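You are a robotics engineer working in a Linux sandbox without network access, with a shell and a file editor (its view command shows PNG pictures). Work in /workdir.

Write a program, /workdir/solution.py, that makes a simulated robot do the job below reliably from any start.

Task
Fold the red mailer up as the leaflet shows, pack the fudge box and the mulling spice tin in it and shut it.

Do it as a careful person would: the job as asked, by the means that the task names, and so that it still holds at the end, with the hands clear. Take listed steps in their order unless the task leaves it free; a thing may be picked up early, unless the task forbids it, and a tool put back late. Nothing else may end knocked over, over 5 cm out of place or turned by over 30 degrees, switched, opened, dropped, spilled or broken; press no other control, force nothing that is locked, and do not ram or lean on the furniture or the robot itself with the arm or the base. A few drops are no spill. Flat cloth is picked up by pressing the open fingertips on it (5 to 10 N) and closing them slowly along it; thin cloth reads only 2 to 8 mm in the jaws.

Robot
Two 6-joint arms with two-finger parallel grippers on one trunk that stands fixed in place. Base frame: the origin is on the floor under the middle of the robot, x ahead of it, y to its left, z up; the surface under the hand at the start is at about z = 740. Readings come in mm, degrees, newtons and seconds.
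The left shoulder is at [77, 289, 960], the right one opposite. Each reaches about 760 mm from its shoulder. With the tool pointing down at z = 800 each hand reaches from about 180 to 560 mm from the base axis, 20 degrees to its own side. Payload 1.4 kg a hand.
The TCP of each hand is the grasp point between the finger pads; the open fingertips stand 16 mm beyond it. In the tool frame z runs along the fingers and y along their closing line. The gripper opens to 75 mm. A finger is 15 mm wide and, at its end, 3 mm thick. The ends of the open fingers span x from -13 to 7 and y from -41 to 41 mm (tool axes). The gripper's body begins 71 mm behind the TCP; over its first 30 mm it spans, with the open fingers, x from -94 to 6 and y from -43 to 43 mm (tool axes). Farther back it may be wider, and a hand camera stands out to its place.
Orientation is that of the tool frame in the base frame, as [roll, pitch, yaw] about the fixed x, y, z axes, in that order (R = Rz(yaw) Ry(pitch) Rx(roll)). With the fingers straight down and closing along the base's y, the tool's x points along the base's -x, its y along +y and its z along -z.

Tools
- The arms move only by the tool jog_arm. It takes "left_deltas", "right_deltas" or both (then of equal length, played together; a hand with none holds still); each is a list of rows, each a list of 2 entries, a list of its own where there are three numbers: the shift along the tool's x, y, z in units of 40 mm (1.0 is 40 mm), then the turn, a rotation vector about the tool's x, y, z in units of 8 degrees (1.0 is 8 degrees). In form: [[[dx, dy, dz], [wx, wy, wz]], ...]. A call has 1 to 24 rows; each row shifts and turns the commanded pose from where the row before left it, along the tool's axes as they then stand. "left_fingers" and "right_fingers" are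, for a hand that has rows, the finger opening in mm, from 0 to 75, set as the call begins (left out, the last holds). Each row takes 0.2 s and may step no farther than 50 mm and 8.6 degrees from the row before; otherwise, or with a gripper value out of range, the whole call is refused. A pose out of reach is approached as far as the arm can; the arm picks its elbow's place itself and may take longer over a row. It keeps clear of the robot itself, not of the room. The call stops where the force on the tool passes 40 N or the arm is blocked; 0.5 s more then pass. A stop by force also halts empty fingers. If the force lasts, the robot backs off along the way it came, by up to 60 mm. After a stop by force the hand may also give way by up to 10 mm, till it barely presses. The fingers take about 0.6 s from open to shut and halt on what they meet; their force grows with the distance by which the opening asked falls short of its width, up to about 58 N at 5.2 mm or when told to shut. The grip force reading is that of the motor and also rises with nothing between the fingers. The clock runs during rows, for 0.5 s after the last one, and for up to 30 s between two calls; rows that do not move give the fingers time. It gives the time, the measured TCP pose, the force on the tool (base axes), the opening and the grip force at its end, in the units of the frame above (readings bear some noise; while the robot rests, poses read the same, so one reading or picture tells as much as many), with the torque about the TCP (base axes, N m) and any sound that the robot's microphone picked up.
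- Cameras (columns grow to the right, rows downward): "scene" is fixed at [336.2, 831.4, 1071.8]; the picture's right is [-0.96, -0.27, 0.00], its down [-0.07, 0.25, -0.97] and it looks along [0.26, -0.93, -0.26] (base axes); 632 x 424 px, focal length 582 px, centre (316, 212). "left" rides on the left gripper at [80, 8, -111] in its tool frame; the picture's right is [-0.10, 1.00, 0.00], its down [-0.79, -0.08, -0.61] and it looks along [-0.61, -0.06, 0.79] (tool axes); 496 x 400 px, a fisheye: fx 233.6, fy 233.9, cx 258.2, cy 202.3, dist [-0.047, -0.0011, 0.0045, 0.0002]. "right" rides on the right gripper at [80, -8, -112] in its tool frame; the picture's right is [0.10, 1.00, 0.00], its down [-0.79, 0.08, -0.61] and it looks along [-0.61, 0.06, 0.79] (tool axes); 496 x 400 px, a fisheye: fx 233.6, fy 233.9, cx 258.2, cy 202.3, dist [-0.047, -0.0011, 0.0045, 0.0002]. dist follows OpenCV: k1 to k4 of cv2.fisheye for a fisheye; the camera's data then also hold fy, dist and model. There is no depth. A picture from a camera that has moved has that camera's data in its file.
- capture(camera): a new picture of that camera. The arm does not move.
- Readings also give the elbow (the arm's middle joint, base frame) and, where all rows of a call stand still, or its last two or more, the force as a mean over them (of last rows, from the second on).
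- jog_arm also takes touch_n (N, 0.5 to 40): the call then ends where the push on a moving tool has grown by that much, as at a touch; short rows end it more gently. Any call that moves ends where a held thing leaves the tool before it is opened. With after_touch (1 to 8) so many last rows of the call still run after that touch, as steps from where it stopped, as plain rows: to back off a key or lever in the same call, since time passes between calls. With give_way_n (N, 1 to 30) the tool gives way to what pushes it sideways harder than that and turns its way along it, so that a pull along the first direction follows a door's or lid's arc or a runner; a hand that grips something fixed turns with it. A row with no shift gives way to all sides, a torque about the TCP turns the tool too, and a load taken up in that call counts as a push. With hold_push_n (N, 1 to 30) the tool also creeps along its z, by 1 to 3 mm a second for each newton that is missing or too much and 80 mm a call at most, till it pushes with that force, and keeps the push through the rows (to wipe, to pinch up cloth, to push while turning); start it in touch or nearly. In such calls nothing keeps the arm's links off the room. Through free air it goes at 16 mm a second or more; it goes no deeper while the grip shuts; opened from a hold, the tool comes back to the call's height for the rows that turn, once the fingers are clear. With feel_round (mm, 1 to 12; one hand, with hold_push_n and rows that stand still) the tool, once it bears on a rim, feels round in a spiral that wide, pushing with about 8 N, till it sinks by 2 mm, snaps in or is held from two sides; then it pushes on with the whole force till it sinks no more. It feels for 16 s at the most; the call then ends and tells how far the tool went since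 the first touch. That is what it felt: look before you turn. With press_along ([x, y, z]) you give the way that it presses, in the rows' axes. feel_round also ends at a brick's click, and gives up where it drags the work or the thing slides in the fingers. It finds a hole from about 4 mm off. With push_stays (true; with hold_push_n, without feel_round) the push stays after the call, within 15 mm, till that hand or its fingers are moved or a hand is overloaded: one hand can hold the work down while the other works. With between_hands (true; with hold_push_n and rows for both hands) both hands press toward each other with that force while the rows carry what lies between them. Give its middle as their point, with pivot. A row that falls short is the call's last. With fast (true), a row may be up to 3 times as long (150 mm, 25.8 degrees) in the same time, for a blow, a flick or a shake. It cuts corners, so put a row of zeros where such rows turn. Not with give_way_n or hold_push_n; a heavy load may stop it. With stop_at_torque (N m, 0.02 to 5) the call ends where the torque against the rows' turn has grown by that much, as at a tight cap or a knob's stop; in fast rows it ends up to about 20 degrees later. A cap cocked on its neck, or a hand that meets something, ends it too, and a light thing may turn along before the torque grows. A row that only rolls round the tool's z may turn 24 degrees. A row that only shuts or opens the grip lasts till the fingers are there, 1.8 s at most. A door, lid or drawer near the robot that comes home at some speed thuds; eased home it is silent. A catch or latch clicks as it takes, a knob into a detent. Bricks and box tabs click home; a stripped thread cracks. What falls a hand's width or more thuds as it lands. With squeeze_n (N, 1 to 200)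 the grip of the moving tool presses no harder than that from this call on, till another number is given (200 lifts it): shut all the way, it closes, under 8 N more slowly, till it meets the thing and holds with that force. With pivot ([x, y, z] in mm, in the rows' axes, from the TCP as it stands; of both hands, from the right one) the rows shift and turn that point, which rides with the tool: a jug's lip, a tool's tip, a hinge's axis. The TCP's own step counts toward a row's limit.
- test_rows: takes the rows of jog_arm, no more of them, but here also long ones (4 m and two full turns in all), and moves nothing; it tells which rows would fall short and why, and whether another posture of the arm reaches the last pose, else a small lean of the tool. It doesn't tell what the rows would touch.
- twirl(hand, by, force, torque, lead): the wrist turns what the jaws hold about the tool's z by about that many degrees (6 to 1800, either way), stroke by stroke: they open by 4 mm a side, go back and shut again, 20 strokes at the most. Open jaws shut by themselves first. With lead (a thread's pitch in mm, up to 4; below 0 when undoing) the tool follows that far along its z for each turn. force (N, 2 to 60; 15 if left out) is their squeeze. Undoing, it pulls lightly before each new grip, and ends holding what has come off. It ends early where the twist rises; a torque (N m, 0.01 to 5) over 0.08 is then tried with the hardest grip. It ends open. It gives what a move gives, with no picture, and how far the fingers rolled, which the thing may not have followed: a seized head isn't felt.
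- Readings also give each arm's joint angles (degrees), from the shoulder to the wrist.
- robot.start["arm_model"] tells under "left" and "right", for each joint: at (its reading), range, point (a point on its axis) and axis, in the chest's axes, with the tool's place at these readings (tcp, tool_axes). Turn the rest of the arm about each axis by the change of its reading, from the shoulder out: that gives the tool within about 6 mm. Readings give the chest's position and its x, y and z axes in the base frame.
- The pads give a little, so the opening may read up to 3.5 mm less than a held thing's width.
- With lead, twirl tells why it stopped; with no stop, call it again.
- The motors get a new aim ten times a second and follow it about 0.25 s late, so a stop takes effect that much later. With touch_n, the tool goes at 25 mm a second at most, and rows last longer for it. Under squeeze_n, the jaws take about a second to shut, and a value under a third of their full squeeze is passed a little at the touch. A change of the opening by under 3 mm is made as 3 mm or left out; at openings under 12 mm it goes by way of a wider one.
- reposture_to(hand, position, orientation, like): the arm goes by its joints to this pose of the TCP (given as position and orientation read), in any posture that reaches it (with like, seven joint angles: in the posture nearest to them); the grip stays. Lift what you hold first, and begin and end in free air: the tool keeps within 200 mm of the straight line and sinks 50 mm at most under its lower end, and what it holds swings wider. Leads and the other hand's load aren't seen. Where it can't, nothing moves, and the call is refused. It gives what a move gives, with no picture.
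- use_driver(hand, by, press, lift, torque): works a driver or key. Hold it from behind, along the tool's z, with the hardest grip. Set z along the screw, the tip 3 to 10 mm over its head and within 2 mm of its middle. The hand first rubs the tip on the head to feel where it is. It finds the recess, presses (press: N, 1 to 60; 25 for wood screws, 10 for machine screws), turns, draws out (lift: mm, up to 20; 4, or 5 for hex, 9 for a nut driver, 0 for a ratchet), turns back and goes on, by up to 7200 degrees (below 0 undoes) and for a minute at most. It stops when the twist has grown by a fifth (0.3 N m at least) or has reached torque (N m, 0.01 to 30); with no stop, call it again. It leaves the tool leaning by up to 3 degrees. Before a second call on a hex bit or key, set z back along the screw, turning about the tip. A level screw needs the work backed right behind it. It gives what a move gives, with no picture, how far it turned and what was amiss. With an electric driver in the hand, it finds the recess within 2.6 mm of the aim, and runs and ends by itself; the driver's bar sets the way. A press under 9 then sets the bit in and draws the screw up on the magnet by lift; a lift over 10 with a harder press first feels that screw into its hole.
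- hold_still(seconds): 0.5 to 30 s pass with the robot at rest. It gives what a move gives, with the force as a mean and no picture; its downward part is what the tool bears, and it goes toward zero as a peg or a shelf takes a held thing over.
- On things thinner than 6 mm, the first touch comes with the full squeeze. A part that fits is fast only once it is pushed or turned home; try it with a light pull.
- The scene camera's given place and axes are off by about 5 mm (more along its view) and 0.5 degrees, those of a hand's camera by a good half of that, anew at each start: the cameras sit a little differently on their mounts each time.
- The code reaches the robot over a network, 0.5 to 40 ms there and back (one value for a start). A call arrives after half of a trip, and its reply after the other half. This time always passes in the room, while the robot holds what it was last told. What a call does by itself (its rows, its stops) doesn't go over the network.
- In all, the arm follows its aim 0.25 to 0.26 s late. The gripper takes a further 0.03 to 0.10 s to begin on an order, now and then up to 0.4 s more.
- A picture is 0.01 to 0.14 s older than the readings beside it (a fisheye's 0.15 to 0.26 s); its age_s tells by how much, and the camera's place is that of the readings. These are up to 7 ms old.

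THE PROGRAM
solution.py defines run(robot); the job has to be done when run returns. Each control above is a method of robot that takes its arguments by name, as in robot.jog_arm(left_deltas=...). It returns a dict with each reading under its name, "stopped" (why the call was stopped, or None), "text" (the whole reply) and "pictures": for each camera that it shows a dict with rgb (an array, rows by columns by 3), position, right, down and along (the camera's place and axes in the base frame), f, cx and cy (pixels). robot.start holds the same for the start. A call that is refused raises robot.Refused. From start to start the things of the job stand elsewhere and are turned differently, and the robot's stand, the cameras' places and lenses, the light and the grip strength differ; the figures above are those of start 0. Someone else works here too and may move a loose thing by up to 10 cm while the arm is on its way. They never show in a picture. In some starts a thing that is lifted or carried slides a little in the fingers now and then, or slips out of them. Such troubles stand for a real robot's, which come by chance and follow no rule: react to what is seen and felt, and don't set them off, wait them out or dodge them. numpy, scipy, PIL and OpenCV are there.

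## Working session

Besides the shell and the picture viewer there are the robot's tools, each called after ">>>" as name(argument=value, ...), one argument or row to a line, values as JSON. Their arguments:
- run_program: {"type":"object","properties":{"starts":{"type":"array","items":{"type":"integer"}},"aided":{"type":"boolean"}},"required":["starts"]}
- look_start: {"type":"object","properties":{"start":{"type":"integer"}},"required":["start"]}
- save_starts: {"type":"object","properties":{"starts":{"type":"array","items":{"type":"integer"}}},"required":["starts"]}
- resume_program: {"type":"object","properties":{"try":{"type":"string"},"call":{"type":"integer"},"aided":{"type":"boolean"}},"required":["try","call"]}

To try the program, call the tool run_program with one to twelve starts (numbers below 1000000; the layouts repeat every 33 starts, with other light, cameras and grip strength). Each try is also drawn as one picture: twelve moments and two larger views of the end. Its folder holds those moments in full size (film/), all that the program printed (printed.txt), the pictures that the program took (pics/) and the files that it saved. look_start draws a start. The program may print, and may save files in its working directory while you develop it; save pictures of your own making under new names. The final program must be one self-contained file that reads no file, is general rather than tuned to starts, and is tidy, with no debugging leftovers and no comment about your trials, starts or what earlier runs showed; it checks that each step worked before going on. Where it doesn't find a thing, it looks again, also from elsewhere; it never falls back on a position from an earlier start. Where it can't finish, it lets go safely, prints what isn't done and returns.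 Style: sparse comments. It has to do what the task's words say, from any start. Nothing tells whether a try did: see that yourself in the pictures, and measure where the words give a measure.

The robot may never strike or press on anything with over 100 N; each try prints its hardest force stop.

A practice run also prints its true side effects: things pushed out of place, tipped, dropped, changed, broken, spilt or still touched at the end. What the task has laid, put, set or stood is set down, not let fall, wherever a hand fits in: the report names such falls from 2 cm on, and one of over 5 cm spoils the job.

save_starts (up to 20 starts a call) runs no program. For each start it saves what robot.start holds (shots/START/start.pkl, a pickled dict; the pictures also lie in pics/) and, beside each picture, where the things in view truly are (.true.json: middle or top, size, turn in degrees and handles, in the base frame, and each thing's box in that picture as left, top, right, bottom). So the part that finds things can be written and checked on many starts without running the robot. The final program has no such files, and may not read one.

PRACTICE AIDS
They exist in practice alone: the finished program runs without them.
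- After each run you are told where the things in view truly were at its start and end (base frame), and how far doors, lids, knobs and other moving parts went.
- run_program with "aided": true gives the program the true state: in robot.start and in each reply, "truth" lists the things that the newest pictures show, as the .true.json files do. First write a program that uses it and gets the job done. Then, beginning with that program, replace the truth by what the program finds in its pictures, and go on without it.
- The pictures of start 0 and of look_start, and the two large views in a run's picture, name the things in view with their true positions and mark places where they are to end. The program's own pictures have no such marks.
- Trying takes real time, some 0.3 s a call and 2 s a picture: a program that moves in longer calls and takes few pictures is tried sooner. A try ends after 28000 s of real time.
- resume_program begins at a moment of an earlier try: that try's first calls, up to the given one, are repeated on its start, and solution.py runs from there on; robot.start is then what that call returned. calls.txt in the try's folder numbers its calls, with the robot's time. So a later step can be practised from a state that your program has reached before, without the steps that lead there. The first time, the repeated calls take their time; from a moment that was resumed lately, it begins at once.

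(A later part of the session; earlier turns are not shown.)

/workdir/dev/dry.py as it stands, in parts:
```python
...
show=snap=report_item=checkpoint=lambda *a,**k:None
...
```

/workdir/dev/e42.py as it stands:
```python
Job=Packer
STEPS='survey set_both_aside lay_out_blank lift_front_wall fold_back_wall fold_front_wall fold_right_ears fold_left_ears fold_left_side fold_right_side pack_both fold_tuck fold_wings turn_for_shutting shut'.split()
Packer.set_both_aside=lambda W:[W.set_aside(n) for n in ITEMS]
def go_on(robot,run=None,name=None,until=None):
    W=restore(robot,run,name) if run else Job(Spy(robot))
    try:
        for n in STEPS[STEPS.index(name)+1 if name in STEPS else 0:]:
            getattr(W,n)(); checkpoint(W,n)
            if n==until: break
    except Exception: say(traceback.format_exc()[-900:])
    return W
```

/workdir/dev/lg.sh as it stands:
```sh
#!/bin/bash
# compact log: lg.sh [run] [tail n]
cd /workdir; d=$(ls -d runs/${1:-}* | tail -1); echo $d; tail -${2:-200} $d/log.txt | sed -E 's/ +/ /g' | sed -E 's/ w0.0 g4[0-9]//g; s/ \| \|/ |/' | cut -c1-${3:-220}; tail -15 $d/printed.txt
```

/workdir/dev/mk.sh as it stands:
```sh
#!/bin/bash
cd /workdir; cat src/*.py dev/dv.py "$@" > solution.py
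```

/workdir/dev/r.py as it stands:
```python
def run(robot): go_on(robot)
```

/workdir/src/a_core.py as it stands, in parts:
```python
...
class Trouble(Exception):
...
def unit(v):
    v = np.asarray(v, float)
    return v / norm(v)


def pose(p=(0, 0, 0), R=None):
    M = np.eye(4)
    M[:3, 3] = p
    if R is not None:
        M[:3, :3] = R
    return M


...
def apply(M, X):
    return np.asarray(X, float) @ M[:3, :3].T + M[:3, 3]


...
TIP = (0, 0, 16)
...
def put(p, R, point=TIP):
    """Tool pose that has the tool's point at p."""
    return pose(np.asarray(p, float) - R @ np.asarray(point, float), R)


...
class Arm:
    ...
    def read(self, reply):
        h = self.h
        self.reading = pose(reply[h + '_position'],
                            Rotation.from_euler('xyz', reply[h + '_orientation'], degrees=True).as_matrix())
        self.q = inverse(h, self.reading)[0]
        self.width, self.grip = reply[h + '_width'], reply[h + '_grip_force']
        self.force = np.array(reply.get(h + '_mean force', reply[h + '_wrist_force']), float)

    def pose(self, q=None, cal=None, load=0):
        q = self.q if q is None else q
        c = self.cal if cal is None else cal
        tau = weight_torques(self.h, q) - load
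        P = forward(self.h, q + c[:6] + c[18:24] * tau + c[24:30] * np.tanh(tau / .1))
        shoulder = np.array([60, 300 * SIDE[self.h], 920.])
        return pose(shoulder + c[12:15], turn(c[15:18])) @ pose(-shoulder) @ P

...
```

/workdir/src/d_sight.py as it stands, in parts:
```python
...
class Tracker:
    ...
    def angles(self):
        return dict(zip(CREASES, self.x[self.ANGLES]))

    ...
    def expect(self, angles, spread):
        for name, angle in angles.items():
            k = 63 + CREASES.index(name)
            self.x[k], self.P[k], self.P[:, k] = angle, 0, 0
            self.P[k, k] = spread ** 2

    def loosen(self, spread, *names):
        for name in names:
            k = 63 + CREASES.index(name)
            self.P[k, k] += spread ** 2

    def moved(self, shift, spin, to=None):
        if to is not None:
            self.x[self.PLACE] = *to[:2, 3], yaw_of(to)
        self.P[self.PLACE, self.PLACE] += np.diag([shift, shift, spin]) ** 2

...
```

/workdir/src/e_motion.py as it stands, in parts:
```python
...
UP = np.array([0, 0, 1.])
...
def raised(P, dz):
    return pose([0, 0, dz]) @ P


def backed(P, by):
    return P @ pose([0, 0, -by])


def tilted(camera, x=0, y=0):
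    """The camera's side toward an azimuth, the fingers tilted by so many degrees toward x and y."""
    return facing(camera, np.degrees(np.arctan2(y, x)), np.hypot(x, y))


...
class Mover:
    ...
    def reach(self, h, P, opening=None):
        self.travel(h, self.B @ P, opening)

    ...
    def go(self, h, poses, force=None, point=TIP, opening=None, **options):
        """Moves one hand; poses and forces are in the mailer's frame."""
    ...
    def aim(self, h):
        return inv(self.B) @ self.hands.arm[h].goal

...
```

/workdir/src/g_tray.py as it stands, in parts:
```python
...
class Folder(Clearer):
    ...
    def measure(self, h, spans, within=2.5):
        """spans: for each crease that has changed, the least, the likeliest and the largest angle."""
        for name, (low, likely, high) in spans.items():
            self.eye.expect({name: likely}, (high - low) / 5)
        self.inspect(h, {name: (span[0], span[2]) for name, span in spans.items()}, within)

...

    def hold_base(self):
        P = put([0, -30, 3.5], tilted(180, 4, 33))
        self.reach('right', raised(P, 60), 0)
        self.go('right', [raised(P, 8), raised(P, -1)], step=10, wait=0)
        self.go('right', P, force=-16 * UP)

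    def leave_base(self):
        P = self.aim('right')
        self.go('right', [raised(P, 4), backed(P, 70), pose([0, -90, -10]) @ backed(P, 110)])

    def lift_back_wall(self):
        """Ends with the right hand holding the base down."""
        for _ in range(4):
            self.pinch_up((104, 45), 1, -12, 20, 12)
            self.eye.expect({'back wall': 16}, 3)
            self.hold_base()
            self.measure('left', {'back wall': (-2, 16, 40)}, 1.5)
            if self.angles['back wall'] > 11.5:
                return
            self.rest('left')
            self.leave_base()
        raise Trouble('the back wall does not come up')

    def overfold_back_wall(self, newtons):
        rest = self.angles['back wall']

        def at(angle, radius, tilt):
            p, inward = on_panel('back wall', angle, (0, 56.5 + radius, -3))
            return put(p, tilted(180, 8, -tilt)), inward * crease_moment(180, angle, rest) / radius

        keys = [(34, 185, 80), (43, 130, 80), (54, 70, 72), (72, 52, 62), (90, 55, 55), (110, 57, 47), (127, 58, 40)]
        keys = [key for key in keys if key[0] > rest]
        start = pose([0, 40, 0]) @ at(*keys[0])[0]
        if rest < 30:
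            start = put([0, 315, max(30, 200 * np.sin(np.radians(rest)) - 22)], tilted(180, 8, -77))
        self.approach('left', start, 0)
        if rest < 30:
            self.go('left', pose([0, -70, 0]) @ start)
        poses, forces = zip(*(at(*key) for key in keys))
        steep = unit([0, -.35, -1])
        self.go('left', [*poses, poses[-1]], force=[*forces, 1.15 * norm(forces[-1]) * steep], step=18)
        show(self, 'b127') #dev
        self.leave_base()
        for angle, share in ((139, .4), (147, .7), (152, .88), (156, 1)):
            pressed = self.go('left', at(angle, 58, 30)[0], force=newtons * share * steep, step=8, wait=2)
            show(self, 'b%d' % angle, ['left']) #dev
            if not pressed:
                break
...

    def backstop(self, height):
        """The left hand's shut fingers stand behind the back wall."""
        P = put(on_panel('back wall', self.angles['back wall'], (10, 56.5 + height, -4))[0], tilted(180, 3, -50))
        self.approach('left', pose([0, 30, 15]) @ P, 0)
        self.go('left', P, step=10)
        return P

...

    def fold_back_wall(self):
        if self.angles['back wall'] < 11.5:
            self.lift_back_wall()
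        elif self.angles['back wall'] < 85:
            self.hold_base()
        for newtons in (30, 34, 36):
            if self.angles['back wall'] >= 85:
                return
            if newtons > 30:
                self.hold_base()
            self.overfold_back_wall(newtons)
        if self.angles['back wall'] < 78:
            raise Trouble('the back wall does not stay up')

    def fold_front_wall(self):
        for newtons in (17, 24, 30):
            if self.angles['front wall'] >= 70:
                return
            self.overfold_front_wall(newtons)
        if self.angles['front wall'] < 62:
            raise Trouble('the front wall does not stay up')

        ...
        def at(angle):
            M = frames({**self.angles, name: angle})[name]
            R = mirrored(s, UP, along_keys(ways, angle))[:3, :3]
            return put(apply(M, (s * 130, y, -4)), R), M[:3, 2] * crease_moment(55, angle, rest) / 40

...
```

```bash
cd /workdir; dev/lg.sh 068_start11 130 200 | tail -112
```

```text
[90] look r ok 139/2/168 s3 d[0.8 -0.1 -0.3 0.0 0.1 -0.2] | [3.4 2.3 0.6]
[97] pinched r:[-28 -57 5] e[2 0 2] f[0 0 -18] w60.0 g8 | F=23 | [3.5 -1.0 0.8]
[98] rolled r:[-27 -58 6] e[1 -1 2] f[0 0 -18] w52.8 g14 | F=77 | [3.4 -0.9 0.7]
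[101] look r ok 230/2/344 s3 d[0.8 1.5 2.4 0.1 -0.2 0.1] F=37~1(36) | [3.5 1.0 0.3]
CHECKPOINT lift_front_wall 068_start11 101 t=184 cpu=14 {'cap': (27, 31), 'jog': (74, 240)} [382 -156 6] F=36
[103] look r ok 135/1/138 s2 d[1.1 -0.2 -1.1 0.0 0.0 0.1] | [2.5 1.6 0.3]
[111] pinched r:[104 48 6] e[0 1 2] f[0 0 -20] w71.0 g8 | [2.2 2.7 0.4]
[112] rolled r:[102 51 3] e[-2 3 -1] f[0 0 -20] w57.0 | B=52 rbe=8 | [2.0 1.0 0.3]
[118] look l ok 180/8/215 s7 d[1.0 2.6 4.4 0.1 0.5 -0.3] B=17~0(17) | [3.4 0.8 0.5]
[120] look l ok 131/2/288 s7 d[2.3 2.0 1.1 0.3 0.4 -0.2] | [3.6 1.2 0.3]
[122] b127 l:[-3 32 37] e[-3 6 -13] f[0 -2 -7] w0.0 g39 r:[0 -26 6] e[-5 1 2] f[0 0 -16] | B=128 rbe=1 | [3.6 1.1 0.3]
[124] b139 l:[-5 28 22] e[-5 12 -21] f[0 -4 -11] w0.0 g38 | B=136 rbe=-2 | [2.9 -10.1 0.3]
[125] b147 l:[-4 25 20] e[-4 15 -16] f[0 -7 -20] w0.0 g38 | B=140 lbe=-6 rbe=-6 | [2.9 -10.0 0.3]
[126] b152 l:[-4 24 21] e[-4 16 -12] f[0 -9 -25] w0.0 g38 | B=142 lbe=-11 rbe=-11 | [2.9 -10.0 0.3]
[127] b156 l:[-6 24 13] e[-6 19 -16] f[0 -10 -28] w0.0 g38 | B=145 lbe=-17 rbe=-17 | [2.9 -10.1 0.4]
travel right lack 7 ends 59 28
[131] look r ok 281/6/331 s10 d[20.1 22.3 6.7 1.5 -1.3 0.5] B=80~1(80) lbe=-5~1(-5) rbe=-4~1(-5) | [4.5 3.4 0.5]
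travel right lack 8 ends 38 42
[136] look l ok 126/2/132 s3 d[-1.2 -0.4 1.0 0.3 -0.2 0.0] | [4.0 2.0 0.3]
[137] b127 l:[-2 35 39] e[-2 10 -11] f[0 -2 -5] w0.0 g38 r:[-1 -32 5] e[-1 -1 2] f[0 0 -16] | B=125 lbe=-5 rbe=-5 | [4.0 2.0 0.3]
[139] b139 l:[-10 37 3] e[-10 21 -39] f[0 -4 -13] w0.0 g39 | B=94 | [7.7 -23.9 6.6]
[140] b147 l:[-10 35 3] e[-10 25 -33] f[0 -8 -22] w0.0 g39 | [9.1 -25.8 5.7]
[141] b152 l:[-9 35 4] e[-9 28 -28] f[0 -10 -28] w0.0 g38 | [9.1 -26.2 5.5]
[142] b156 l:[-10 35 3] e[-10 29 -26] f[0 -11 -32] w0.0 g39 | [9.9 -27.3 4.8]
travel right lack 14 ends 54 36
[146] look r ok 286/5/320 s10 d[23.7 24.7 2.0 2.4 -2.3 0.7] B=80~1(81) lbe=-6~1(-5) rbe=-5~1(-5) | [5.5 1.5 0.7]
travel right lack 11 ends 36 42
[151] look l ok 125/0/128 s2 d[0.4 0.1 -0.9 0.2 -0.1 0.0] | [5.0 2.0 0.5]
[152] b127 l:[-2 35 35] e[-2 10 -15] f[0 -2 -5] w0.0 g38 r:[0 -31 6] e[1 -1 2] f[0 0 -16] | B=126 | [5.0 1.9 0.4]
 ! 154 ['stopped in row 5 (left hand): the force on the tool passed its limit at 44 '] [1 -1 -1] [0 0 -1]
[156] b139 l:[-8 37 2] e[0 0 0] w0.0 g39 | B=88 | [4.0 -34.3 -1.2]
[160] look r ok 243/6/309 s10 d[2.6 -10.6 -2.0 1.3 0.3 -0.8] B=81~1(80) lbe=-3~1(-5) rbe=-5~1(-5) | [5.2 -3.1 0.2]
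CHECKPOINT fold_back_wall 068_start11 160 t=314 cpu=35 {'cap': (35, 40), 'jog': (123, 433), 'rep': (2, 3)} [401 -268 10] B=80 F=36 lbe=-5 rbe=-5
[162] look r ok 113/1/153 s3 d[1.4 -0.2 0.4 0.1 0.0 0.0] | [4.8 -1.8 0.3]
[164] look l ok 77/2/84 s2 d[1.2 0.9 -1.0 -0.1 0.1 0.0] | [4.6 -0.4 0.3]
[167] f45 l:[8 65 6] e[-2 2 -1] f[0 -1 0] w0.0 g38 r:[27 -100 28] e[2 -2 4] f[0 1 0] | F=41 | [5.1 5.0 2.2]
[168] f60 l:[9 65 6] e[-1 2 -1] f[0 -3 0] w0.0 g38 r:[28 -87 40] e[3 -5 8] f[0 3 0] | F=58 | [5.2 5.7 2.6]
[169] f90 l:[9 64 7] e[-1 1 -1] f[0 -5 0] w0.0 g38 r:[23 -52 47] e[-2 9 2] f[0 5 0] | B=85 F=95 | [4.1 5.0 2.1] tilt1
[170] f120 l:[9 63 7] e[-1 0 0] f[0 -6 0] w0.0 g38 r:[23 -28 40] e[-2 8 -4] f[0 6 -3] | F=129 | [4.0 4.1 2.4] tilt2
[171] f135 l:[9 63 8] e[-1 0 0] f[0 -5 0] w0.0 g38 r:[23 -23 32] e[-2 2 -6] f[0 5 -5] | B=88 F=137 lfe=-2 rfe=-2 | [4.5 3.8 2.8]
[172] f142 l:[9 63 7] e[-1 0 0] f[0 -5 0] w0.0 g38 r:[23 -22 33] e[-2 -4 -4] f[0 3 -8] | lfe=-4 rfe=-4 | [4.5 3.9 2.7]
[173] f148 l:[9 63 7] e[-1 0 0] f[0 -5 0] w0.0 g39 r:[23 -20 29] e[-2 -6 -3] f[0 6 -16] | F=142 lfe=-10 rfe=-10 | [4.5 3.8 2.7]
[177] look r ok 191/0/205 s5 d[12.6 2.1 -1.5 0.2 -1.0 0.3] F=79~1(77) lfe=-0~1(-1) rfe=-2~1(-1) | [5.9 -0.1 0.2]
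CHECKPOINT fold_front_wall 068_start11 177 t=337 cpu=37 {'cap': (38, 43), 'jog': (137, 471), 'rep': (2, 3)} [402 -280 11] B=80 F=77 lbe=-5 lfe=-1 rbe=-5 rfe=-1?
[180] look r ok 137/1/238 s9 d[0.7 -0.5 -0.5 0.1 0.1 -0.2] | [4.6 0.2 0.3]
[184] took r:[21 -64 37] e[1 0 1] w2.5 g29 | [4.5 0.4 0.5]
[186] held r:[22 -63 36] e[2 0 -1] f[0 0 -6] w2.5 g28 | B=70 F=80 | [4.7 3.0 0.4]
[192] look l ok 178/9/223 s10 d[0.4 -0.4 -1.6 0.1 0.0 0.1] | [2.1 5.0 0.0]
[195] took l:[-39 -63 36] e[1 1 -1] w2.8 g29 | [2.0 3.7 0.4]
[197] held l:[-40 -59 37] e[0 0 0] f[0 0 -6] w2.8 g28 | F=86 | [0.3 3.7 0.3]
[199] look r ok 233/11/280 s3 d[0.2 -1.5 -1.2 -0.2 -0.1 0.0] | [0.2 3.0 0.0]
[200] ear r:[50 49 35] e[-7 8 8] f[-1 3 -1] | B=65 rbe=158 | [0.2 2.7 0.0]
[203] look r ok 273/15/308 s6 d[0.2 0.3 1.1 -0.2 0.2 0.1] rbe=100~20(81) | [-0.8 2.6 0.2]
[205] look r ok 348/5/367 s4 d[0.5 -1.3 -0.2 0.0 0.0 0.0] rbe=82~1(81) | [-1.9 2.9 0.2]
[207] look r ok 289/0/304 s8 d[-0.2 0.4 0.1 -0.2 -0.1 0.1] | [-1.4 2.8 0.1]
[208] ear r:[54 -44 42] e[-3 -8 3] f[-1 -3 0] | rbe=81 rfe=172 | [-1.6 2.8 0.1]
[210] look r ok 281/0/282 s2 d[0.1 -0.8 -0.5 0.1 0.1 -0.1] rfe=90~1(90) | [-2.1 1.6 0.3]
CHECKPOINT fold_right_ears 068_start11 210 t=406 cpu=41 {'cap': (45, 52), 'jog': (163, 639), 'rep': (2, 3)} [432 -2 -90] B=65 F=86 lbe=-5 rbe=81 rfe=90
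[216] look r ok 267/2/278 s5 d[-0.6 -0.8 -2.2 0.0 -0.2 0.1] | [0.3 2.9 0.2]
[218] look r ok 231/11/266 s1 d[-0.2 0.1 -0.2 0.0 0.1 -0.1] | [0.5 2.8 0.2]
[221] took r:[39 -65 37] e[-1 -1 1] w2.8 g29 | F=78 | [0.4 2.6 0.2]
[222] held r:[40 -60 38] e[0 -1 1] f[0 0 -6] w2.8 g28 | F=86 | [1.0 1.3 -0.1]
[224] look l ok 245/14/278 s4 d[1.7 1.0 -0.9 -0.1 0.1 0.1] | [-0.1 2.0 0.0]
[225] ear l:[-53 51 31] e[4 8 4] f[1 3 -1] | B=63 lbe=159 | [-0.5 2.0 0.1]
[228] look l ok 348/5/377 s3 d[-0.6 -0.3 1.2 0.3 -0.1 0.2] lbe=82~1(82) | [1.2 2.1 -0.3]
[230] look l ok 287/0/308 s7 d[0.4 -0.1 0.0 -0.1 0.2 -0.1] | [0.7 2.6 -0.2]
[231] ear l:[-53 -44 38] e[4 -8 0] f[1 -3 0] | lbe=82 lfe=172 | [1.0 2.6 -0.2]
[233] look l ok 265/3/280 s1 d[0.2 -0.6 -0.4 0.1 -0.1 0.1] lfe=89~1(90) | [1.1 1.7 -0.4]
CHECKPOINT fold_left_ears 068_start11 233 t=453 cpu=45 {'cap': (51, 59), 'jog': (180, 748), 'rep': (2, 3)} [430 0 -90] B=63 F=86 lbe=82 lfe=90 rbe=81 rfe=90
[234] held r:[40 -60 38] e[0 -1 1] f[0 0 -6] w2.8 g29 | [1.1 1.7 -0.4]
[235] held r:[40 -57 38] e[0 -1 1] f[0 0 -6] w2.8 g29 | F=90 | [1.1 1.7 -0.4]
travel left lack 0 ends 36 6
[237] look l ok 246/6/272 s3 d[-0.1 -0.2 -0.2 -0.1 0.0 0.0] | [1.1 1.9 -0.3]
[239] upright l:[-84 56 17] e[-4 -5 -11] f[0 -4 0] | B=90 F=92 | [-1.2 -4.1 2.4] tilt2
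[242] look l ok 252/9/288 s4 d[4.6 14.9 12.7 2.1 -1.2 0.7] | [1.3 1.0 -0.4]
[244] look l ok 262/8/293 s1 d[0.3 -0.1 0.1 0.0 0.0 0.1] | [1.4 0.8 -0.5]
[245] tipped l:[-258 -15 29] e[0 -1 1] r:[43 -57 43] e[-2 -3 -1] f[0 0 -4] w2.8 g29 | B=80 F=91 ro=4 | [4.0 2.3 -1.5] tilt4
[249] look l ok 224/16/286 s21 d[1.1 -3.4 -9.6 -1.4 0.8 -0.3] | [1.0 3.0 -0.6]
[250] s15 l:[-202 -15 32] e[-1 -1 0] f[0 0 1] | li=7 lo=13 lt=8 ro=1 | [1.0 3.1 -0.6]
[251] s30 l:[-184 -13 64] e[0 1 0] f[1 0 1] | lo=29 | [1.1 3.0 -0.6]
[252] s48 l:[-147 -13 96] e[1 1 0] f[1 0 0] | lo=56 | [1.1 3.0 -0.6]
[253] s65 l:[-102 -12 102] e[0 0 -2] f[1 0 -1] | B=79 lbe=88 lo=83 | [1.0 3.2 -0.7]
[254] s78 l:[-75 -10 87] e[-4 -4 -6] f[1 0 -2] w25.0 | lbe=91 li=13 lo=90 lt=36 | [1.1 3.1 -0.7]
[255] s88 l:[-55 -1 73] e[-1 -3 -3] f[0 0 -2] w52.0 | lbe=95 li=22 lt=66 | [1.1 3.1 -0.6]
[256] z38 l:[-95 13 39] e[0 3 1] f[0 0 -2] w49.0 | li=44 lt=68 | [1.0 3.2 -0.7]
[257] z28 l:[-94 15 29] e[1 1 1] f[0 0 -2] w46.2 | li=67 lt=66 | [1.1 3.2 -0.6]
[258] z19 l:[-95 15 17] e[0 -2 -2] f[0 0 -2] w39.5 | lbe=89 li=88 lo=88 lt=62 | [1.1 3.3 -0.7]
CHECKPOINT left_curled 068_start11 258 t=486 cpu=46 {'cap': (55, 63), 'jog': (201, 845), 'rep': (2, 3)} [426 -6 -89] B=79 F=91 lbe=89 lfe=90 li=88 lo=88 lt=62 rbe=81 rfe=90
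[259] w36/200 l:[-77 15 12] e[0 -3 1] f[0 0 -5] w36.2 | lbe=92 li=95 lt=60 | [1.1 3.2 -0.7]
 ! 260 ['stopped in row 4 (left hand): the held thing left the tool; the commanded p'] [0 2 4] [0 -1 2]
[263] w22/200 l:[-85 17 14] e[-1 -1 3] f[0 0 -3] w20.8 | lbe=90 li=109 | [1.5 3.2 -1.0]
[264] w0/20 l:[-90 18 13] e[0 0 2] f[0 0 -3] w8.8 g17 | B=81 li=117 lo=90 lt=62 | [1.5 3.4 -1.1]
[265] w0/20 l:[-89 18 13] e[1 0 2] f[0 0 -16] w8.8 g17 | [1.5 3.4 -1.1]
[266] w13/200 l:[-87 17 13] e[2 -1 2] f[0 0 -16] w12.8 | li=109 lt=67 | [1.4 3.4 -1.1]
[267] w0/9 l:[-89 18 12] e[1 0 1] f[0 0 -16] w8.8 g26 | li=111 | [1.4 3.4 -1.1]
[268] w0/9 l:[-91 15 10] e[-1 -3 -1] f[0 0 -23] w8.8 g25 | [1.4 3.4 -1.1]
[269] w13/200 l:[-88 17 12] e[0 -1 1] f[0 0 -22] w13.0 | li=107 lt=70 | [1.5 3.4 -1.1]
[270] w0/14 l:[-90 18 13] e[0 0 2] f[0 0 -10] w9.0 g14 | li=111 | [1.4 3.4 -1.1]
[271] w0/14 l:[-92 13 7] e[-1 -5 -4] f[0 0 -25] w9.0 g14 | [1.4 3.4 -1.1]
[272] w16/200 l:[-85 16 12] e[2 -2 1] f[0 0 -20] w16.2 | li=102 lt=72 | [1.4 3.4 -1.1]
[273] open l:[-85 18 13] e[5 0 2] f[0 0 -12] w24.0 | li=95 | [1.4 3.4 -1.0]
Traceback (most recent call last):
 File "solution.py", line 2074, in go_on
 getattr(W,n)(); checkpoint(W,n)
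 ~~~~~~~~~~~~^^
 File "solution.py", line 1769, in fold_left_side
 self.fold_side('left')
 ~~~~~~~~~~~~~~^^^^^^^^
 File "solution.py", line 1740, in fold_side
 raise Trouble('the %s side does not lock' % side)
<run_path>.Trouble: the left side does not lock
```

```bash
cd /workdir; grep -E "b127|b1[3-5]|f1[2-5]|B=.*~" runs/065*/log.txt | sed -E 's/ +/ /g' | cut -c1-200
```

```text
[110] look l ok 182/13/225 s3 d[0.0 1.2 1.4 0.1 0.3 -0.1] B=18~0(18) | [1.1 1.6 0.3]
[114] b127 l:[-3 26 40] e[-3 -4 -4] f[0 -6 -4] w0.0 g44 r:[-2 -28 7] e[-3 1 3] f[0 0 -16] w0.0 g44 | B=132 rbe=0 | [1.0 1.8 0.2]
[116] b140 l:[-5 23 27] e[-5 3 -11] f[0 -4 -9] w0.0 g45 | B=136 | [0.5 -9.5 0.7]
[117] b149 l:[-5 19 26] e[-5 5 -7] f[0 -6 -16] w0.0 g45 | B=140 lbe=-6 rbe=-6 | [0.5 -9.7 0.7]
[118] b152 l:[-6 17 25] e[-6 5 -5] f[0 -7 -23] w0.0 g45 | B=143 lbe=-13 rbe=-13 | [0.6 -9.6 0.7]
[122] look r ok 147/0/163 s20 d[15.2 -18.1 0.6 -0.8 -0.9 1.0] B=79~1(78) lbe=1~1(-1) rbe=-1~1(-1) | [2.7 -4.0 -0.3]
[128] b127 l:[-3 28 40] e[-3 -2 -4] f[0 -5 -3] w0.0 g44 r:[-1 -28 6] e[-1 1 3] f[0 0 -16] w0.0 g44 | B=128 lbe=-1 rbe=-1 | [1.8 -1.2 -0.2]
[130] b140 l:[-7 29 22] e[-7 9 -17] f[0 -5 -11] w0.0 g45 | B=136 | [1.8 -8.8 0.5]
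[131] b149 l:[-7 25 20] e[-7 11 -12] f[0 -7 -20] w0.0 g44 | B=140 lbe=-7 rbe=-7 | [1.8 -8.9 0.5]
[132] b152 l:[-10 25 17] e[-10 13 -13] f[0 -9 -29] w0.0 g45 | B=144 lbe=-14 rbe=-14 | [1.7 -8.9 0.5]
[136] look r ok 143/4/161 s21 d[9.8 -22.0 1.8 -0.7 -0.3 0.4] B=81~1(81) lbe=-0~1(-2) rbe=-2~1(-2) | [2.8 -4.4 0.0]
[146] f120 l:[10 63 7] e[0 0 -1] f[0 -6 0] w0.0 g44 r:[26 -28 42] e[1 8 -2] f[0 6 -3] w0.0 g45 | B=91 F=131 | [3.2 3.7 2.6] tilt4
[147] f135 l:[10 63 7] e[0 0 -1] f[0 -5 0] w0.0 g44 r:[25 -26 33] e[0 -1 -5] f[0 5 -5] w0.0 g44 | B=93 F=136 | [3.3 2.9 2.7]
[148] f142 l:[10 63 7] e[0 0 -1] f[0 -5 0] w0.0 g44 r:[26 -24 33] e[1 -7 -3] f[0 3 -8] w0.0 g45 | F=138 lfe=-4 rfe=-4 | [3.4 2.8 2.7]
[149] f148 l:[10 63 7] e[0 0 -1] f[0 -5 0] w0.0 g45 r:[26 -22 31] e[1 -8 -1] f[0 6 -16] w0.0 g44 | F=142 lfe=-10 rfe=-10 | [3.4 2.8 2.7]
```

```bash
cd /workdir; python - <<'E'
p='src/g_tray.py'; s=open(p).read()
a=s.index("    def hold_base(self):"); b=s.index("    def lift_back_wall(self):")
s=s[:a]+'''    def hold_base(self):
        P = put([0, -36, 3.5], tilted(180, 4, 44))
        self.reach('right', raised(P, 65), 0)
        self.go('right', [raised(P, 8), raised(P, -1)], step=10, wait=0)
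        self.go('right', P, force=-21 * UP)
        self.eye.loosen(5, 'front wall')

    def leave_base(self):
        P = self.aim('right')
        self.go('right', [raised(P, 4), raised(backed(P, 40), 15), raised(backed(P, 130), 15)])

'''+s[b:]
a=s.index("        steep = unit([0, -.35, -1])"); b=s.index("    def backstop(self, height):")
s=s[:a]+'''        self.go('left', list(poses), force=forces, step=18)
        show(self, 'b127') #dev
        for angle, share in ((139, .3), (146, .55), (151, .8), (155, 1)):
            P, push = at(angle, 57, 183 - angle)
            pressed = self.go('left', P, force=newtons * share * unit(push), step=8, wait=2)
            show(self, 'b%d' % angle) #dev
            if not pressed:
                break
        self.go('left', [at(angle, 52, tilt)[0] for angle, tilt in ((140, 38), (115, 45), (90, 55), (70, 62))], step=15)
        self.go('left', pose([0, 60, 20]) @ self.aim('left'))
        self.leave_base()
        self.eye.moved(4, 2)
        self.eye.loosen(4, 'lid')
        self.measure('right', {'back wall': (50, 86, 102), 'left back ear': (-48, -12, 8), 'right back ear': (-48, -12, 8)}, 4)

'''+s[b:]
s=s.replace("for newtons in (30, 34, 36):","for newtons in (27, 31, 34):").replace("if newtons > 30:","if newtons > 27:")
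open(p,'w').write(s)
E
python dev/dry.py 2 2>&1 | grep -A1 -E "back_wall|Error"; echo "def run(robot): go_on(robot,'068_start2','lift_front_wall','fold_front_wall')" > dev/r.py; dev/mk.sh dev/e42.py dev/r.py
```

```text
fold_back_wall t=176 n=93 pics=28 cpu=5 {'joint': (11, 'overfold_back_wall:121'), 'stand': (10, 'lift_back_wall:102')}
fold_front_wall t=196 n=107 pics=31 cpu=6 {}
```

>>> resume_program(
  try="068_start2",
  call=100,
  aided=true,
)

```text
start 2: the program ran to its end; ended at 274 s after 64 calls; force stops 0; side effects: none; picture: runs/069_start2/film.png
truly, at the start (base frame, mm): red mailer middle [394.0, 55.0, 741.0], turned -88.0 degrees; fudge box middle [485.0, 322.0, 749.0], turned 28.0 degrees; red mailer inside top [398.0, 55.0, 743.0], turned -88.0 degrees; mulling spice tin middle [320.0, -296.0, 749.0], turned -126.0 degrees; red mailer right front ear middle [312.0, -63.0, 741.0], turned to -0.0 degrees (shut 90.0, open 0.0); red mailer right inner wall middle [402.0, -139.0, 741.0], turned to 0.0 degrees (shut 90.0, open 0.0); red mailer right wall top middle [401.0, -105.0, 741.0], turned to 0.0 degrees (shut 90.0, open 0.0); red mailer right outer wall middle [399.0, -70.0, 741.0], turned to -0.0 degrees (shut 90.0, open 0.0); red mailer front wall middle [306.0, 51.0, 741.0], turned to 0.0 degrees (shut 90.0, open 0.0); red mailer right back ear middle [485.0, -56.0, 741.0], turned to 0.0 degrees (shut 90.0, open 0.0); red mailer back wall middle [482.0, 59.0, 741.0], turned to -0.0 degrees (shut 90.0, open 0.0); red mailer right lid wing middle [573.0, -43.0, 741.0], turned to 0.0 degrees (shut 90.0, open 0.0); red mailer left front ear middle [303.0, 166.0, 741.0], turned to -0.0 degrees (shut 90.0,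 open 0.0); red mailer left outer wall middle [389.0, 180.0, 741.0], turned to -0.0 degrees (shut 90.0, open 0.0); red mailer lid middle [568.0, 62.0, 741.0], turned to -0.0 degrees (shut 90.0, open 0.0); red mailer left inner wall middle [386.0, 249.0, 741.0], turned to 0.0 degrees (shut 90.0, open 0.0)
truly, at the end (base frame, mm): red mailer middle [371.0, -165.0, 741.0], turned 3.0 degrees; fudge box middle [405.0, 482.0, 749.0], turned 0.0 degrees; red mailer inside top [371.0, -161.0, 743.0], turned 3.0 degrees; mulling spice tin middle [403.0, -480.0, 749.0], turned 180.0 degrees; red mailer back wall middle [368.0, -109.0, 773.0], turned to 90.8 degrees (shut 90.0, open 0.0); red mailer lid middle [368.0, -97.0, 858.0], turned to -14.0 degrees (shut 90.0, open 0.0); red mailer front wall middle [374.0, -228.0, 772.0], turned to 77.7 degrees (shut 90.0, open 0.0); red mailer right back ear middle [476.0, -87.0, 772.0], turned to -40.3 degrees (shut 90.0, open 0.0); red mailer left front ear middle [260.0, -234.0, 771.0], turned to -0.6 degrees (shut 90.0, open 0.0); red mailer right lid wing middle [473.0, -92.0, 858.0], turned to -0.1 degrees (shut 90.0, open 0.0); red mailer left back ear middle [259.0, -98.0, 772.0], turned to -40.3 degrees (shut 90.0, open 0.0); red mailer left lid wing middle [263.0, -102.0, 858.0], turned to 0.0 degrees (shut 90.0, open 0.0); red mailer tuck flap middle [367.0, -78.0, 939.0], turned to 0.3 degrees (shut 90.0, open 0.0); red mailer right front ear middle [489.0, -222.0, 771.0], turned to -0.6 degrees (shut 90.0, open 0.0); red mailer right outer wall middle [496.0, -159.0, 741.0], turned to -0.0 degrees (shut 90.0, open 0.0); red mailer left outer wall middle [246.0, -172.0, 741.0], turned to 0.0 degrees (shut 90.0, open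 0.0)
truly, parts that move: red mailer right front ear turns from 90 (shut) to 0 (open) degrees: -0 at the start, -10.9 to -0 on the way, -0.6 at the end; red mailer right inner wall turns from 90 (shut) to 0 (open) degrees: 0 at the start, 0 to 1.1 on the way, 1.1 at the end; red mailer right wall top turns from 90 (shut) to 0 (open) degrees: 0 at the start, -0.1 to 1.1 on the way, 1 at the end; red mailer right outer wall turns from 90 (shut) to 0 (open) degrees: -0 at the start, -0 to 0.1 on the way, -0 at the end; red mailer front wall turns from 90 (shut) to 0 (open) degrees: 0 at the start, 0 to 142.7 on the way, 77.7 at the end; red mailer right back ear turns from 90 (shut) to 0 (open) degrees: 0 at the start, -77.9 to 7.5 on the way, -40.3 at the end; red mailer back wall turns from 90 (shut) to 0 (open) degrees: -0 at the start, -0 to 161.1 on the way, 90.8 at the end; red mailer right lid wing turns from 90 (shut) to 0 (open) degrees: 0 at the start, -0.1 to 0.1 on the way, -0.1 at the end
```

```bash
cd /workdir; dev/lg.sh "" 60 200
```

```text
runs/069_start2
[102] look r ok 135/0/138 s3 d[-1.0 0.3 -0.1 0.0 -0.2 0.1] | [0.4 0.5 -0.1]
[110] pinched r:[104 47 7] e[0 0 3] f[0 0 -20] w69.9 g12 | F=35 | [0.3 1.5 0.1]
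[111] rolled r:[104 49 4] e[0 2 0] f[0 0 -20] w57.5 g4 | B=52 rbe=8 | [0.3 0.2 -0.1]
[117] look l ok 183/12/224 s6 d[2.4 2.0 4.6 0.0 0.3 0.0] F=30~3(35) B=18~0(18) | [-1.0 1.2 -0.1]
[119] look l ok 112/0/238 s2 d[0.9 1.1 0.8 0.1 0.1 0.0] F=30~3(35) | [-0.8 1.2 -0.2]
[121] b127 l:[-6 23 44] e[-6 -2 -6] f[0 -5 -4] r:[5 -30 8] e[1 2 4] f[0 0 -21] | B=131 rbe=0 | [-0.9 1.3 -0.1]
[122] b139 l:[-6 16 39] e[-6 0 -3] f[0 -5 -6] r:[5 -30 8] e[1 2 4] f[0 0 -21] | B=139 lbe=-9 rbe=-9 | [-0.8 1.3 -0.2]
[123] b146 l:[-6 13 36] e[-6 1 -2] f[0 -8 -12] r:[5 -30 8] e[1 2 4] f[0 0 -21] | B=144 lbe=-20 L=-7 rbe=-20 | [-0.8 1.3 -0.1]
[124] b151 l:[-6 9 31] e[-6 0 -2] f[0 -10 -19] r:[5 -30 8] e[1 2 4] f[0 0 -21] | B=150 lbe=-40 L=-16 rbe=-40 | [-0.8 1.2 -0.1]
[125] b155 l:[-6 4 23] e[-6 -3 -7] f[0 -11 -24] r:[5 -30 8] e[1 2 4] f[0 0 -21] | B=161 lbe=-76 L=-33 rbe=-76 | [-0.8 1.3 -0.2]
[130] look r ok 128/24/164 s13 d[-1.4 3.8 1.0 0.3 0.0 -0.1] B=83~1(84) lbe=-34~3(-36) rbe=-12~11(-36) | [0.3 -1.2 0.3]
[132] look r ok 168/1/183 s9 d[-0.9 0.0 1.0 0.0 -0.1 0.0] rbe=-36~1(-36) | [2.0 -1.1 0.3]
[137] look l ok 120/2/124 s2 d[1.0 0.3 -1.1 0.1 0.0 0.0] F=32~2(35) | [1.6 -0.3 0.3]
[138] b127 l:[-3 23 48] e[-3 -2 -2] f[0 -4 -3] r:[3 -34 7] e[3 2 4] f[0 0 -21] | B=127 lbe=-36 L=-12 rbe=-36 | [1.7 -0.2 0.3]
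[139] b139 l:[-5 15 34] e[-5 -2 -9] f[0 -6 -7] r:[3 -34 7] e[3 2 4] f[0 0 -21] | B=145 | [1.5 -0.2 0.4]
[140] b146 l:[-5 11 27] e[-5 0 -10] f[0 -10 -14] r:[3 -34 7] e[3 1 4] f[0 0 -21] | B=153 lbe=-54 L=-20 rbe=-54 | [1.4 -0.2 0.3]
[141] b151 l:[-5 8 22] e[-5 -1 -11] f[0 -12 -22] r:[3 -34 7] e[3 1 4] f[0 0 -21] | B=160 lbe=-74 L=-31 rbe=-74 | [1.6 -0.1 0.3]
[142] b155 l:[-5 7 21] e[-5 0 -9] f[0 -13 -28] r:[3 -34 7] e[3 1 4] f[0 0 -21] | lbe=-78 L=-33 rbe=-78 | [1.6 -0.3 0.3]
[147] look r ok 163/3/173 s12 d[-0.7 1.7 -0.4 0.2 0.0 0.0] B=90~1(91) lbe=-39~2(-40) rbe=-32~4(-40) | [1.2 -1.2 0.3]
CHECKPOINT fold_back_wall 069_start2 147 t=252 cpu=5 {'jog': (40, 150), 'cap': (7, 7)} [372 -155 2] B=91 F=35 lbe=-40 L=-14 rbe=-40
[149] look r ok 128/1/169 s7 d[0.3 0.3 0.5 0.0 0.0 0.1] | [1.8 -0.9 0.3]
[151] look l ok 77/0/82 s2 d[0.6 0.1 -1.1 0.0 0.0 -0.1] | [1.3 -0.1 0.4]
[154] f45 l:[9 63 6] e[-1 1 -2] f[0 -1 0] r:[26 -106 27] e[1 -8 3] f[0 1 0] | F=38 | [0.5 3.4 1.9]
[155] f60 l:[8 64 5] e[-2 2 -3] f[0 -3 0] r:[26 -89 42] e[1 -7 10] f[0 3 0] | B=98 F=59 | [0.2 4.8 2.6]
[156] f90 l:[9 59 10] e[-1 -3 2] f[0 -5 0] r:[25 -55 48] e[0 6 3] f[0 5 0] | B=110 F=95 | [0.3 3.2 2.9] tilt1
[157] f120 l:[11 57 13] e[1 -5 4] f[0 -6 0] r:[24 -31 39] e[-1 5 -5] f[0 6 -3] | B=120 F=128 | [0.5 4.1 3.1] tilt1
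[158] f135 l:[11 57 13] e[1 -5 5] f[0 -5 0] r:[24 -24 34] e[-1 1 -4] f[0 5 -5] | B=122 F=136 | [0.6 4.3 3.4]
[159] f142 l:[11 57 13] e[1 -5 5] f[0 -5 0] r:[24 -23 34] e[-1 -5 -2] f[0 3 -8] | lfe=-3 rfe=-3 | [0.7 4.3 3.4]
[160] f148 l:[11 57 13] e[1 -5 5] f[0 -5 0] r:[24 -20 31] e[-1 -6 -1] f[0 6 -16] | F=143 lfe=-11 rfe=-11 | [0.7 4.3 3.4]
[164] look r ok 304/0/335 s7 d[10.6 -0.3 6.7 -0.1 -0.5 0.2] F=77~1(78) lfe=1~1(-1) rfe=-1~1(-1) | [2.0 1.4 0.6]
CHECKPOINT fold_front_wall 069_start2 164 t=274 cpu=7 {'jog': (54, 193), 'cap': (10, 10)} [369 -167 2] B=91 F=78 lbe=-40 lfe=-1 L=-14 rbe=-40 rfe=-1
```

```bash
cd /workdir; python - <<'E'
p='src/g_tray.py'; s=open(p).read()
s=s.replace("    def overfold_back_wall(self, newtons):\n","    def overfold_back_wall(self):\n        \"\"\"Card springs back, so the wall is laid far over; gives the angle that it reached.\"\"\"\n")
a=s.index("        for angle, share in ((139, .3)"); b=s.index("        self.go('left', [at(angle, 52, tilt)[0]")
s=s[:a]+'''        for angle, newtons in ((139, 8), (146, 14), (151, 19), (154, 22), (156, 25), (157, 28), (158, 32)):
            P, push = at(angle, 57, 183 - angle)
            pressed = self.go('left', P, force=newtons * unit(push), step=8, wait=2)
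            _, y, z = apply(self.at('left'), TIP)
            peak = 182.5 - np.degrees(np.arctan2(z - 1.5, 56.5 - y))
            show(self, 'b%d=%d' % (angle, peak)) #dev
            if peak > 156 or not pressed:
                break
'''+s[b:]
s=s.replace('''        self.eye.loosen(4, 'lid')
        self.measure('right', {'back wall': (50, 86, 102), 'left back ear': (-48, -12, 8), 'right back ear': (-48, -12, 8)}, 4)
''','''        self.eye.expect({'lid': -9}, 5)
        self.measure('right', {'back wall': (50, 86, 102), 'left back ear': (-52, -28, 8), 'right back ear': (-52, -28, 8)}, 4)
        return peak
''')
a=s.index("    def fold_back_wall(self):"); b=s.index("    def fold_front_wall(self):")
s=s[:a]+'''    def fold_back_wall(self):
        for tries in range(3):
            if self.angles['back wall'] < 11.5:
                self.lift_back_wall()
            else:
                self.hold_base()
            peak = self.overfold_back_wall()
            if self.angles['back wall'] > 85 or (peak > 154 - tries and self.angles['back wall'] > 75):
                return
        raise Trouble('the back wall does not stay up')

'''+s[b:]
open(p,'w').write(s)
E
echo "def run(robot): go_on(robot,'069_start2','fold_front_wall')" > dev/r.py; dev/mk.sh dev/e42.py dev/r.py
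```

```text
(no output)
```

>>> resume_program(
  try="069_start2",
  call=164,
  aided=true,
)

```text
start 2: the program ran to its end; ended at 372 s after 47 calls; force stops 0; side effects: gift box front is still touched; picture: runs/070_start2/film.png
truly, at the start (base frame, mm): red mailer middle [394.0, 55.0, 741.0], turned -88.0 degrees; fudge box middle [485.0, 322.0, 749.0], turned 28.0 degrees; red mailer inside top [398.0, 55.0, 743.0], turned -88.0 degrees; mulling spice tin middle [320.0, -296.0, 749.0], turned -126.0 degrees; red mailer right front ear middle [312.0, -63.0, 741.0], turned to -0.0 degrees (shut 90.0, open 0.0); red mailer right inner wall middle [402.0, -139.0, 741.0], turned to 0.0 degrees (shut 90.0, open 0.0); red mailer right wall top middle [401.0, -105.0, 741.0], turned to 0.0 degrees (shut 90.0, open 0.0); red mailer right outer wall middle [399.0, -70.0, 741.0], turned to -0.0 degrees (shut 90.0, open 0.0); red mailer front wall middle [306.0, 51.0, 741.0], turned to 0.0 degrees (shut 90.0, open 0.0); red mailer right back ear middle [485.0, -56.0, 741.0], turned to 0.0 degrees (shut 90.0, open 0.0); red mailer back wall middle [482.0, 59.0, 741.0], turned to -0.0 degrees (shut 90.0, open 0.0); red mailer right lid wing middle [573.0, -43.0, 741.0], turned to 0.0 degrees (shut 90.0, open 0.0); red mailer left front ear middle [303.0, 166.0, 741.0], turned to -0.0 degrees (shut 90.0, open 0.0); red mailer left outer wall middle [389.0, 180.0, 741.0], turned to -0.0 degrees (shut 90.0, open 0.0); red mailer lid middle [568.0, 62.0, 741.0], turned to -0.0 degrees (shut 90.0, open 0.0); red mailer left inner wall middle [386.0, 249.0, 741.0], turned to 0.0 degrees (shut 90.0, open 0.0)
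truly, at the end (base frame, mm): red mailer middle [435.0, 3.0, 742.0], turned -89.0 degrees; fudge box middle [405.0, 482.0, 749.0], turned 0.0 degrees; red mailer inside top [439.0, 3.0, 743.0], turned -89.0 degrees; mulling spice tin middle [403.0, -480.0, 749.0], turned 180.0 degrees; red mailer front wall middle [376.0, 2.0, 773.0], turned to 85.4 degrees (shut 90.0, open 0.0); red mailer left front ear middle [375.0, 117.0, 772.0], turned to -0.6 degrees (shut 90.0, open 0.0); red mailer right front ear middle [378.0, -113.0, 772.0], turned to -0.6 degrees (shut 90.0, open 0.0); red mailer right outer wall middle [437.0, -122.0, 742.0], turned to 0.3 degrees (shut 90.0, open 0.0); red mailer right lid wing middle [525.0, -101.0, 855.0], turned to -0.1 degrees (shut 90.0, open 0.0); red mailer right wall top middle [438.0, -157.0, 742.0], turned to 0.9 degrees (shut 90.0, open 0.0); red mailer left outer wall middle [434.0, 128.0, 742.0], turned to 0.0 degrees (shut 90.0, open 0.0); red mailer right inner wall middle [438.0, -192.0, 743.0], turned to 0.9 degrees (shut 90.0, open 0.0); red mailer right back ear middle [514.0, -105.0, 769.0], turned to -40.6 degrees (shut 90.0, open 0.0); red mailer back wall middle [497.0, 3.0, 773.0], turned to 81.2 degrees (shut 90.0, open 0.0); red mailer left wall top middle [433.0, 162.0, 742.0], turned to 0.1 degrees (shut 90.0, open 0.0); red mailer left back ear middle [511.0, 113.0, 769.0], turned to -40.2 degrees (shut 90.0, open 0.0)
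truly, parts that move: red mailer right front ear turns from 90 (shut) to 0 (open) degrees: -0 at the start, -10.9 to -0 on the way, -0.6 at the end; red mailer right inner wall turns from 90 (shut) to 0 (open) degrees: 0 at the start, 0 to 1.1 on the way, 0.9 at the end; red mailer right wall top turns from 90 (shut) to 0 (open) degrees: 0 at the start, 0 to 1.1 on the way, 0.9 at the end; red mailer right outer wall turns from 90 (shut) to 0 (open) degrees: -0 at the start, -0 to 0.7 on the way, 0.3 at the end; red mailer front wall turns from 90 (shut) to 0 (open) degrees: 0 at the start, 0 to 142.7 on the way, 85.4 at the end; red mailer right back ear turns from 90 (shut) to 0 (open) degrees: 0 at the start, -77.9 to 7.5 on the way, -40.6 at the end; red mailer back wall turns from 90 (shut) to 0 (open) degrees: -0 at the start, -0 to 161.1 on the way, 81.2 at the end; red mailer right lid wing turns from 90 (shut) to 0 (open) degrees: 0 at the start, -0.1 to 0.1 on the way, -0.1 at the end
```

```bash
cd /workdir; dev/lg.sh "" 200 170
```

```text
runs/070_start2
[167] look r ok 177/1/241 s3 d[-0.4 0.1 0.3 0.0 0.0 0.1] | [2.5 1.1 0.5]
[170] took r:[22 -65 40] e[2 -1 3] w2.7 g30 | B=90 F=78 lbe=-40 L=-14 rbe=-40 | [3.3 1.8 0.0]
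[172] held r:[23 -60 38] e[3 3 1] f[0 0 -6] w2.7 g30 | B=83 | [1.9 7.1 0.4]
[178] look l ok 175/19/248 s7 d[-4.8 0.8 -2.0 -0.1 0.0 0.1] | [0.2 2.0 0.0]
[184] took l:[-38 -62 38] e[2 2 1] w2.7 g30 | [0.0 0.2 0.4]
[186] held l:[-39 -57 38] e[1 2 1] f[0 0 -6] w2.7 g29 | F=85 | [-2.7 5.2 0.8]
[188] look r ok 228/2/280 s2 d[0.3 -4.2 -5.0 -0.4 -0.2 0.1] | [-1.1 1.3 0.3]
[190] ear r:[48 51 34] e[-9 15 11] f[-1 3 0] | [-1.1 1.2 0.3]
[193] look r ok 291/15/326 s13 d[2.9 -0.8 0.1 -0.1 -0.1 0.0] rbe=-6~2(-41) | [-2.8 -0.1 0.1]
[195] look r ok 217/25/298 s3 d[-0.1 -0.3 0.1 0.2 0.0 -0.1] rbe=-6~2(-41) | [-2.8 -1.0 0.2]
[196] ear r:[49 52 36] e[-8 16 13] f[-1 3 0] | [-2.8 -1.1 0.2]
[199] look r ok 288/9/319 s11 d[1.1 -0.4 0.7 -0.1 -0.1 0.0] rbe=-4~2(-41) | [-3.8 -0.8 0.1]
[201] look r ok 218/24/298 s3 d[-0.3 0.2 -0.3 0.1 0.1 -0.1] rbe=-5~2(-41) | [-3.4 -1.4 0.2]
[202] ear r:[48 53 36] e[-9 17 13] f[-1 3 0] | B=81 | [-3.4 -1.4 0.2]
[205] look r ok 292/13/325 s11 d[-0.7 0.2 0.3 0.0 0.1 0.0] rbe=-6~2(-41) | [-3.1 -1.1 0.3]
[207] look r ok 222/25/299 s4 d[-0.1 -1.0 -0.6 0.1 0.0 0.0] rbe=-6~2(-41) | [-3.1 -2.4 0.3]
[208] ear r:[49 52 34] e[-8 16 11] f[-1 3 0] | [-3.0 -2.5 0.3]
[211] look r ok 282/14/319 s11 d[0.1 0.0 1.2 -0.1 -0.1 0.0] rbe=-4~2(-41) | [-3.6 -1.5 0.3]
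Traceback (most recent call last):
 File "solution.py", line 2076, in go_on
 getattr(W,n)(); checkpoint(W,n)
 ~~~~~~~~~~~~^^
 File "solution.py", line 1756, in fold_right_ears
 self.fold_ears('right')
 ~~~~~~~~~~~~~~^^^^^^^^^
 File "solution.py", line 1675, in fold_ears
 raise Trouble('the %s does not stay folded' % name)
<run_path>.Trouble: the right back ear does not stay folded
```

```bash
cd /workdir; python - <<'E'
import json,glob
for s in range(33):
    T={t['name']:t for f in glob.glob(f'shots/{s}/pics/*.true.json') for t in json.load(open(f))['things']}
    o=[ (n,[round(v) for v in t['centre']],[round(v) for v in t.get('size',[])],round(t.get('yaw',0))) for n,t in T.items() if not n.startswith('red mailer') and n not in('fudge box','mulling spice tin')]
    print(s,o)
E
grep -n -i leaf dev/*.py | head
```

```text
0 []
1 []
2 []
3 []
4 []
5 []
6 []
7 []
8 []
9 []
10 []
11 []
12 []
13 []
14 []
15 []
16 []
17 []
18 []
19 []
20 []
21 []
22 []
23 []
24 []
25 []
26 []
27 []
28 []
29 []
30 []
31 []
32 []
dev/dry.py:13:        s.start=st; s.r={k:v for k,v in st.items() if k!='pictures'}; s.t=0; s.n=0; s.pics=0; s.closed={h:0 for h in HANDS}; s.worst={}; s.tag=''; s.leaf=None
dev/dry.py:32:                    if s.leaf is not None: s.note('leaf',ball_gap(b[h],s.leaf))
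dev/dry.py:34:        if s.leaf is not None and hasattr(s,'W'): s.note('card-leaf',ball_gap(np.c_[(X:=apply(s.W.B,card_dots(s.W.angles))[::3]),0*X[:,0]],s.leaf))
dev/e26.py:7:        P=put(p,lean(-15,75)); say(inverse('left',P)); W.travel('left',P,75); snap(H,'left','leaf%d'%i)
```

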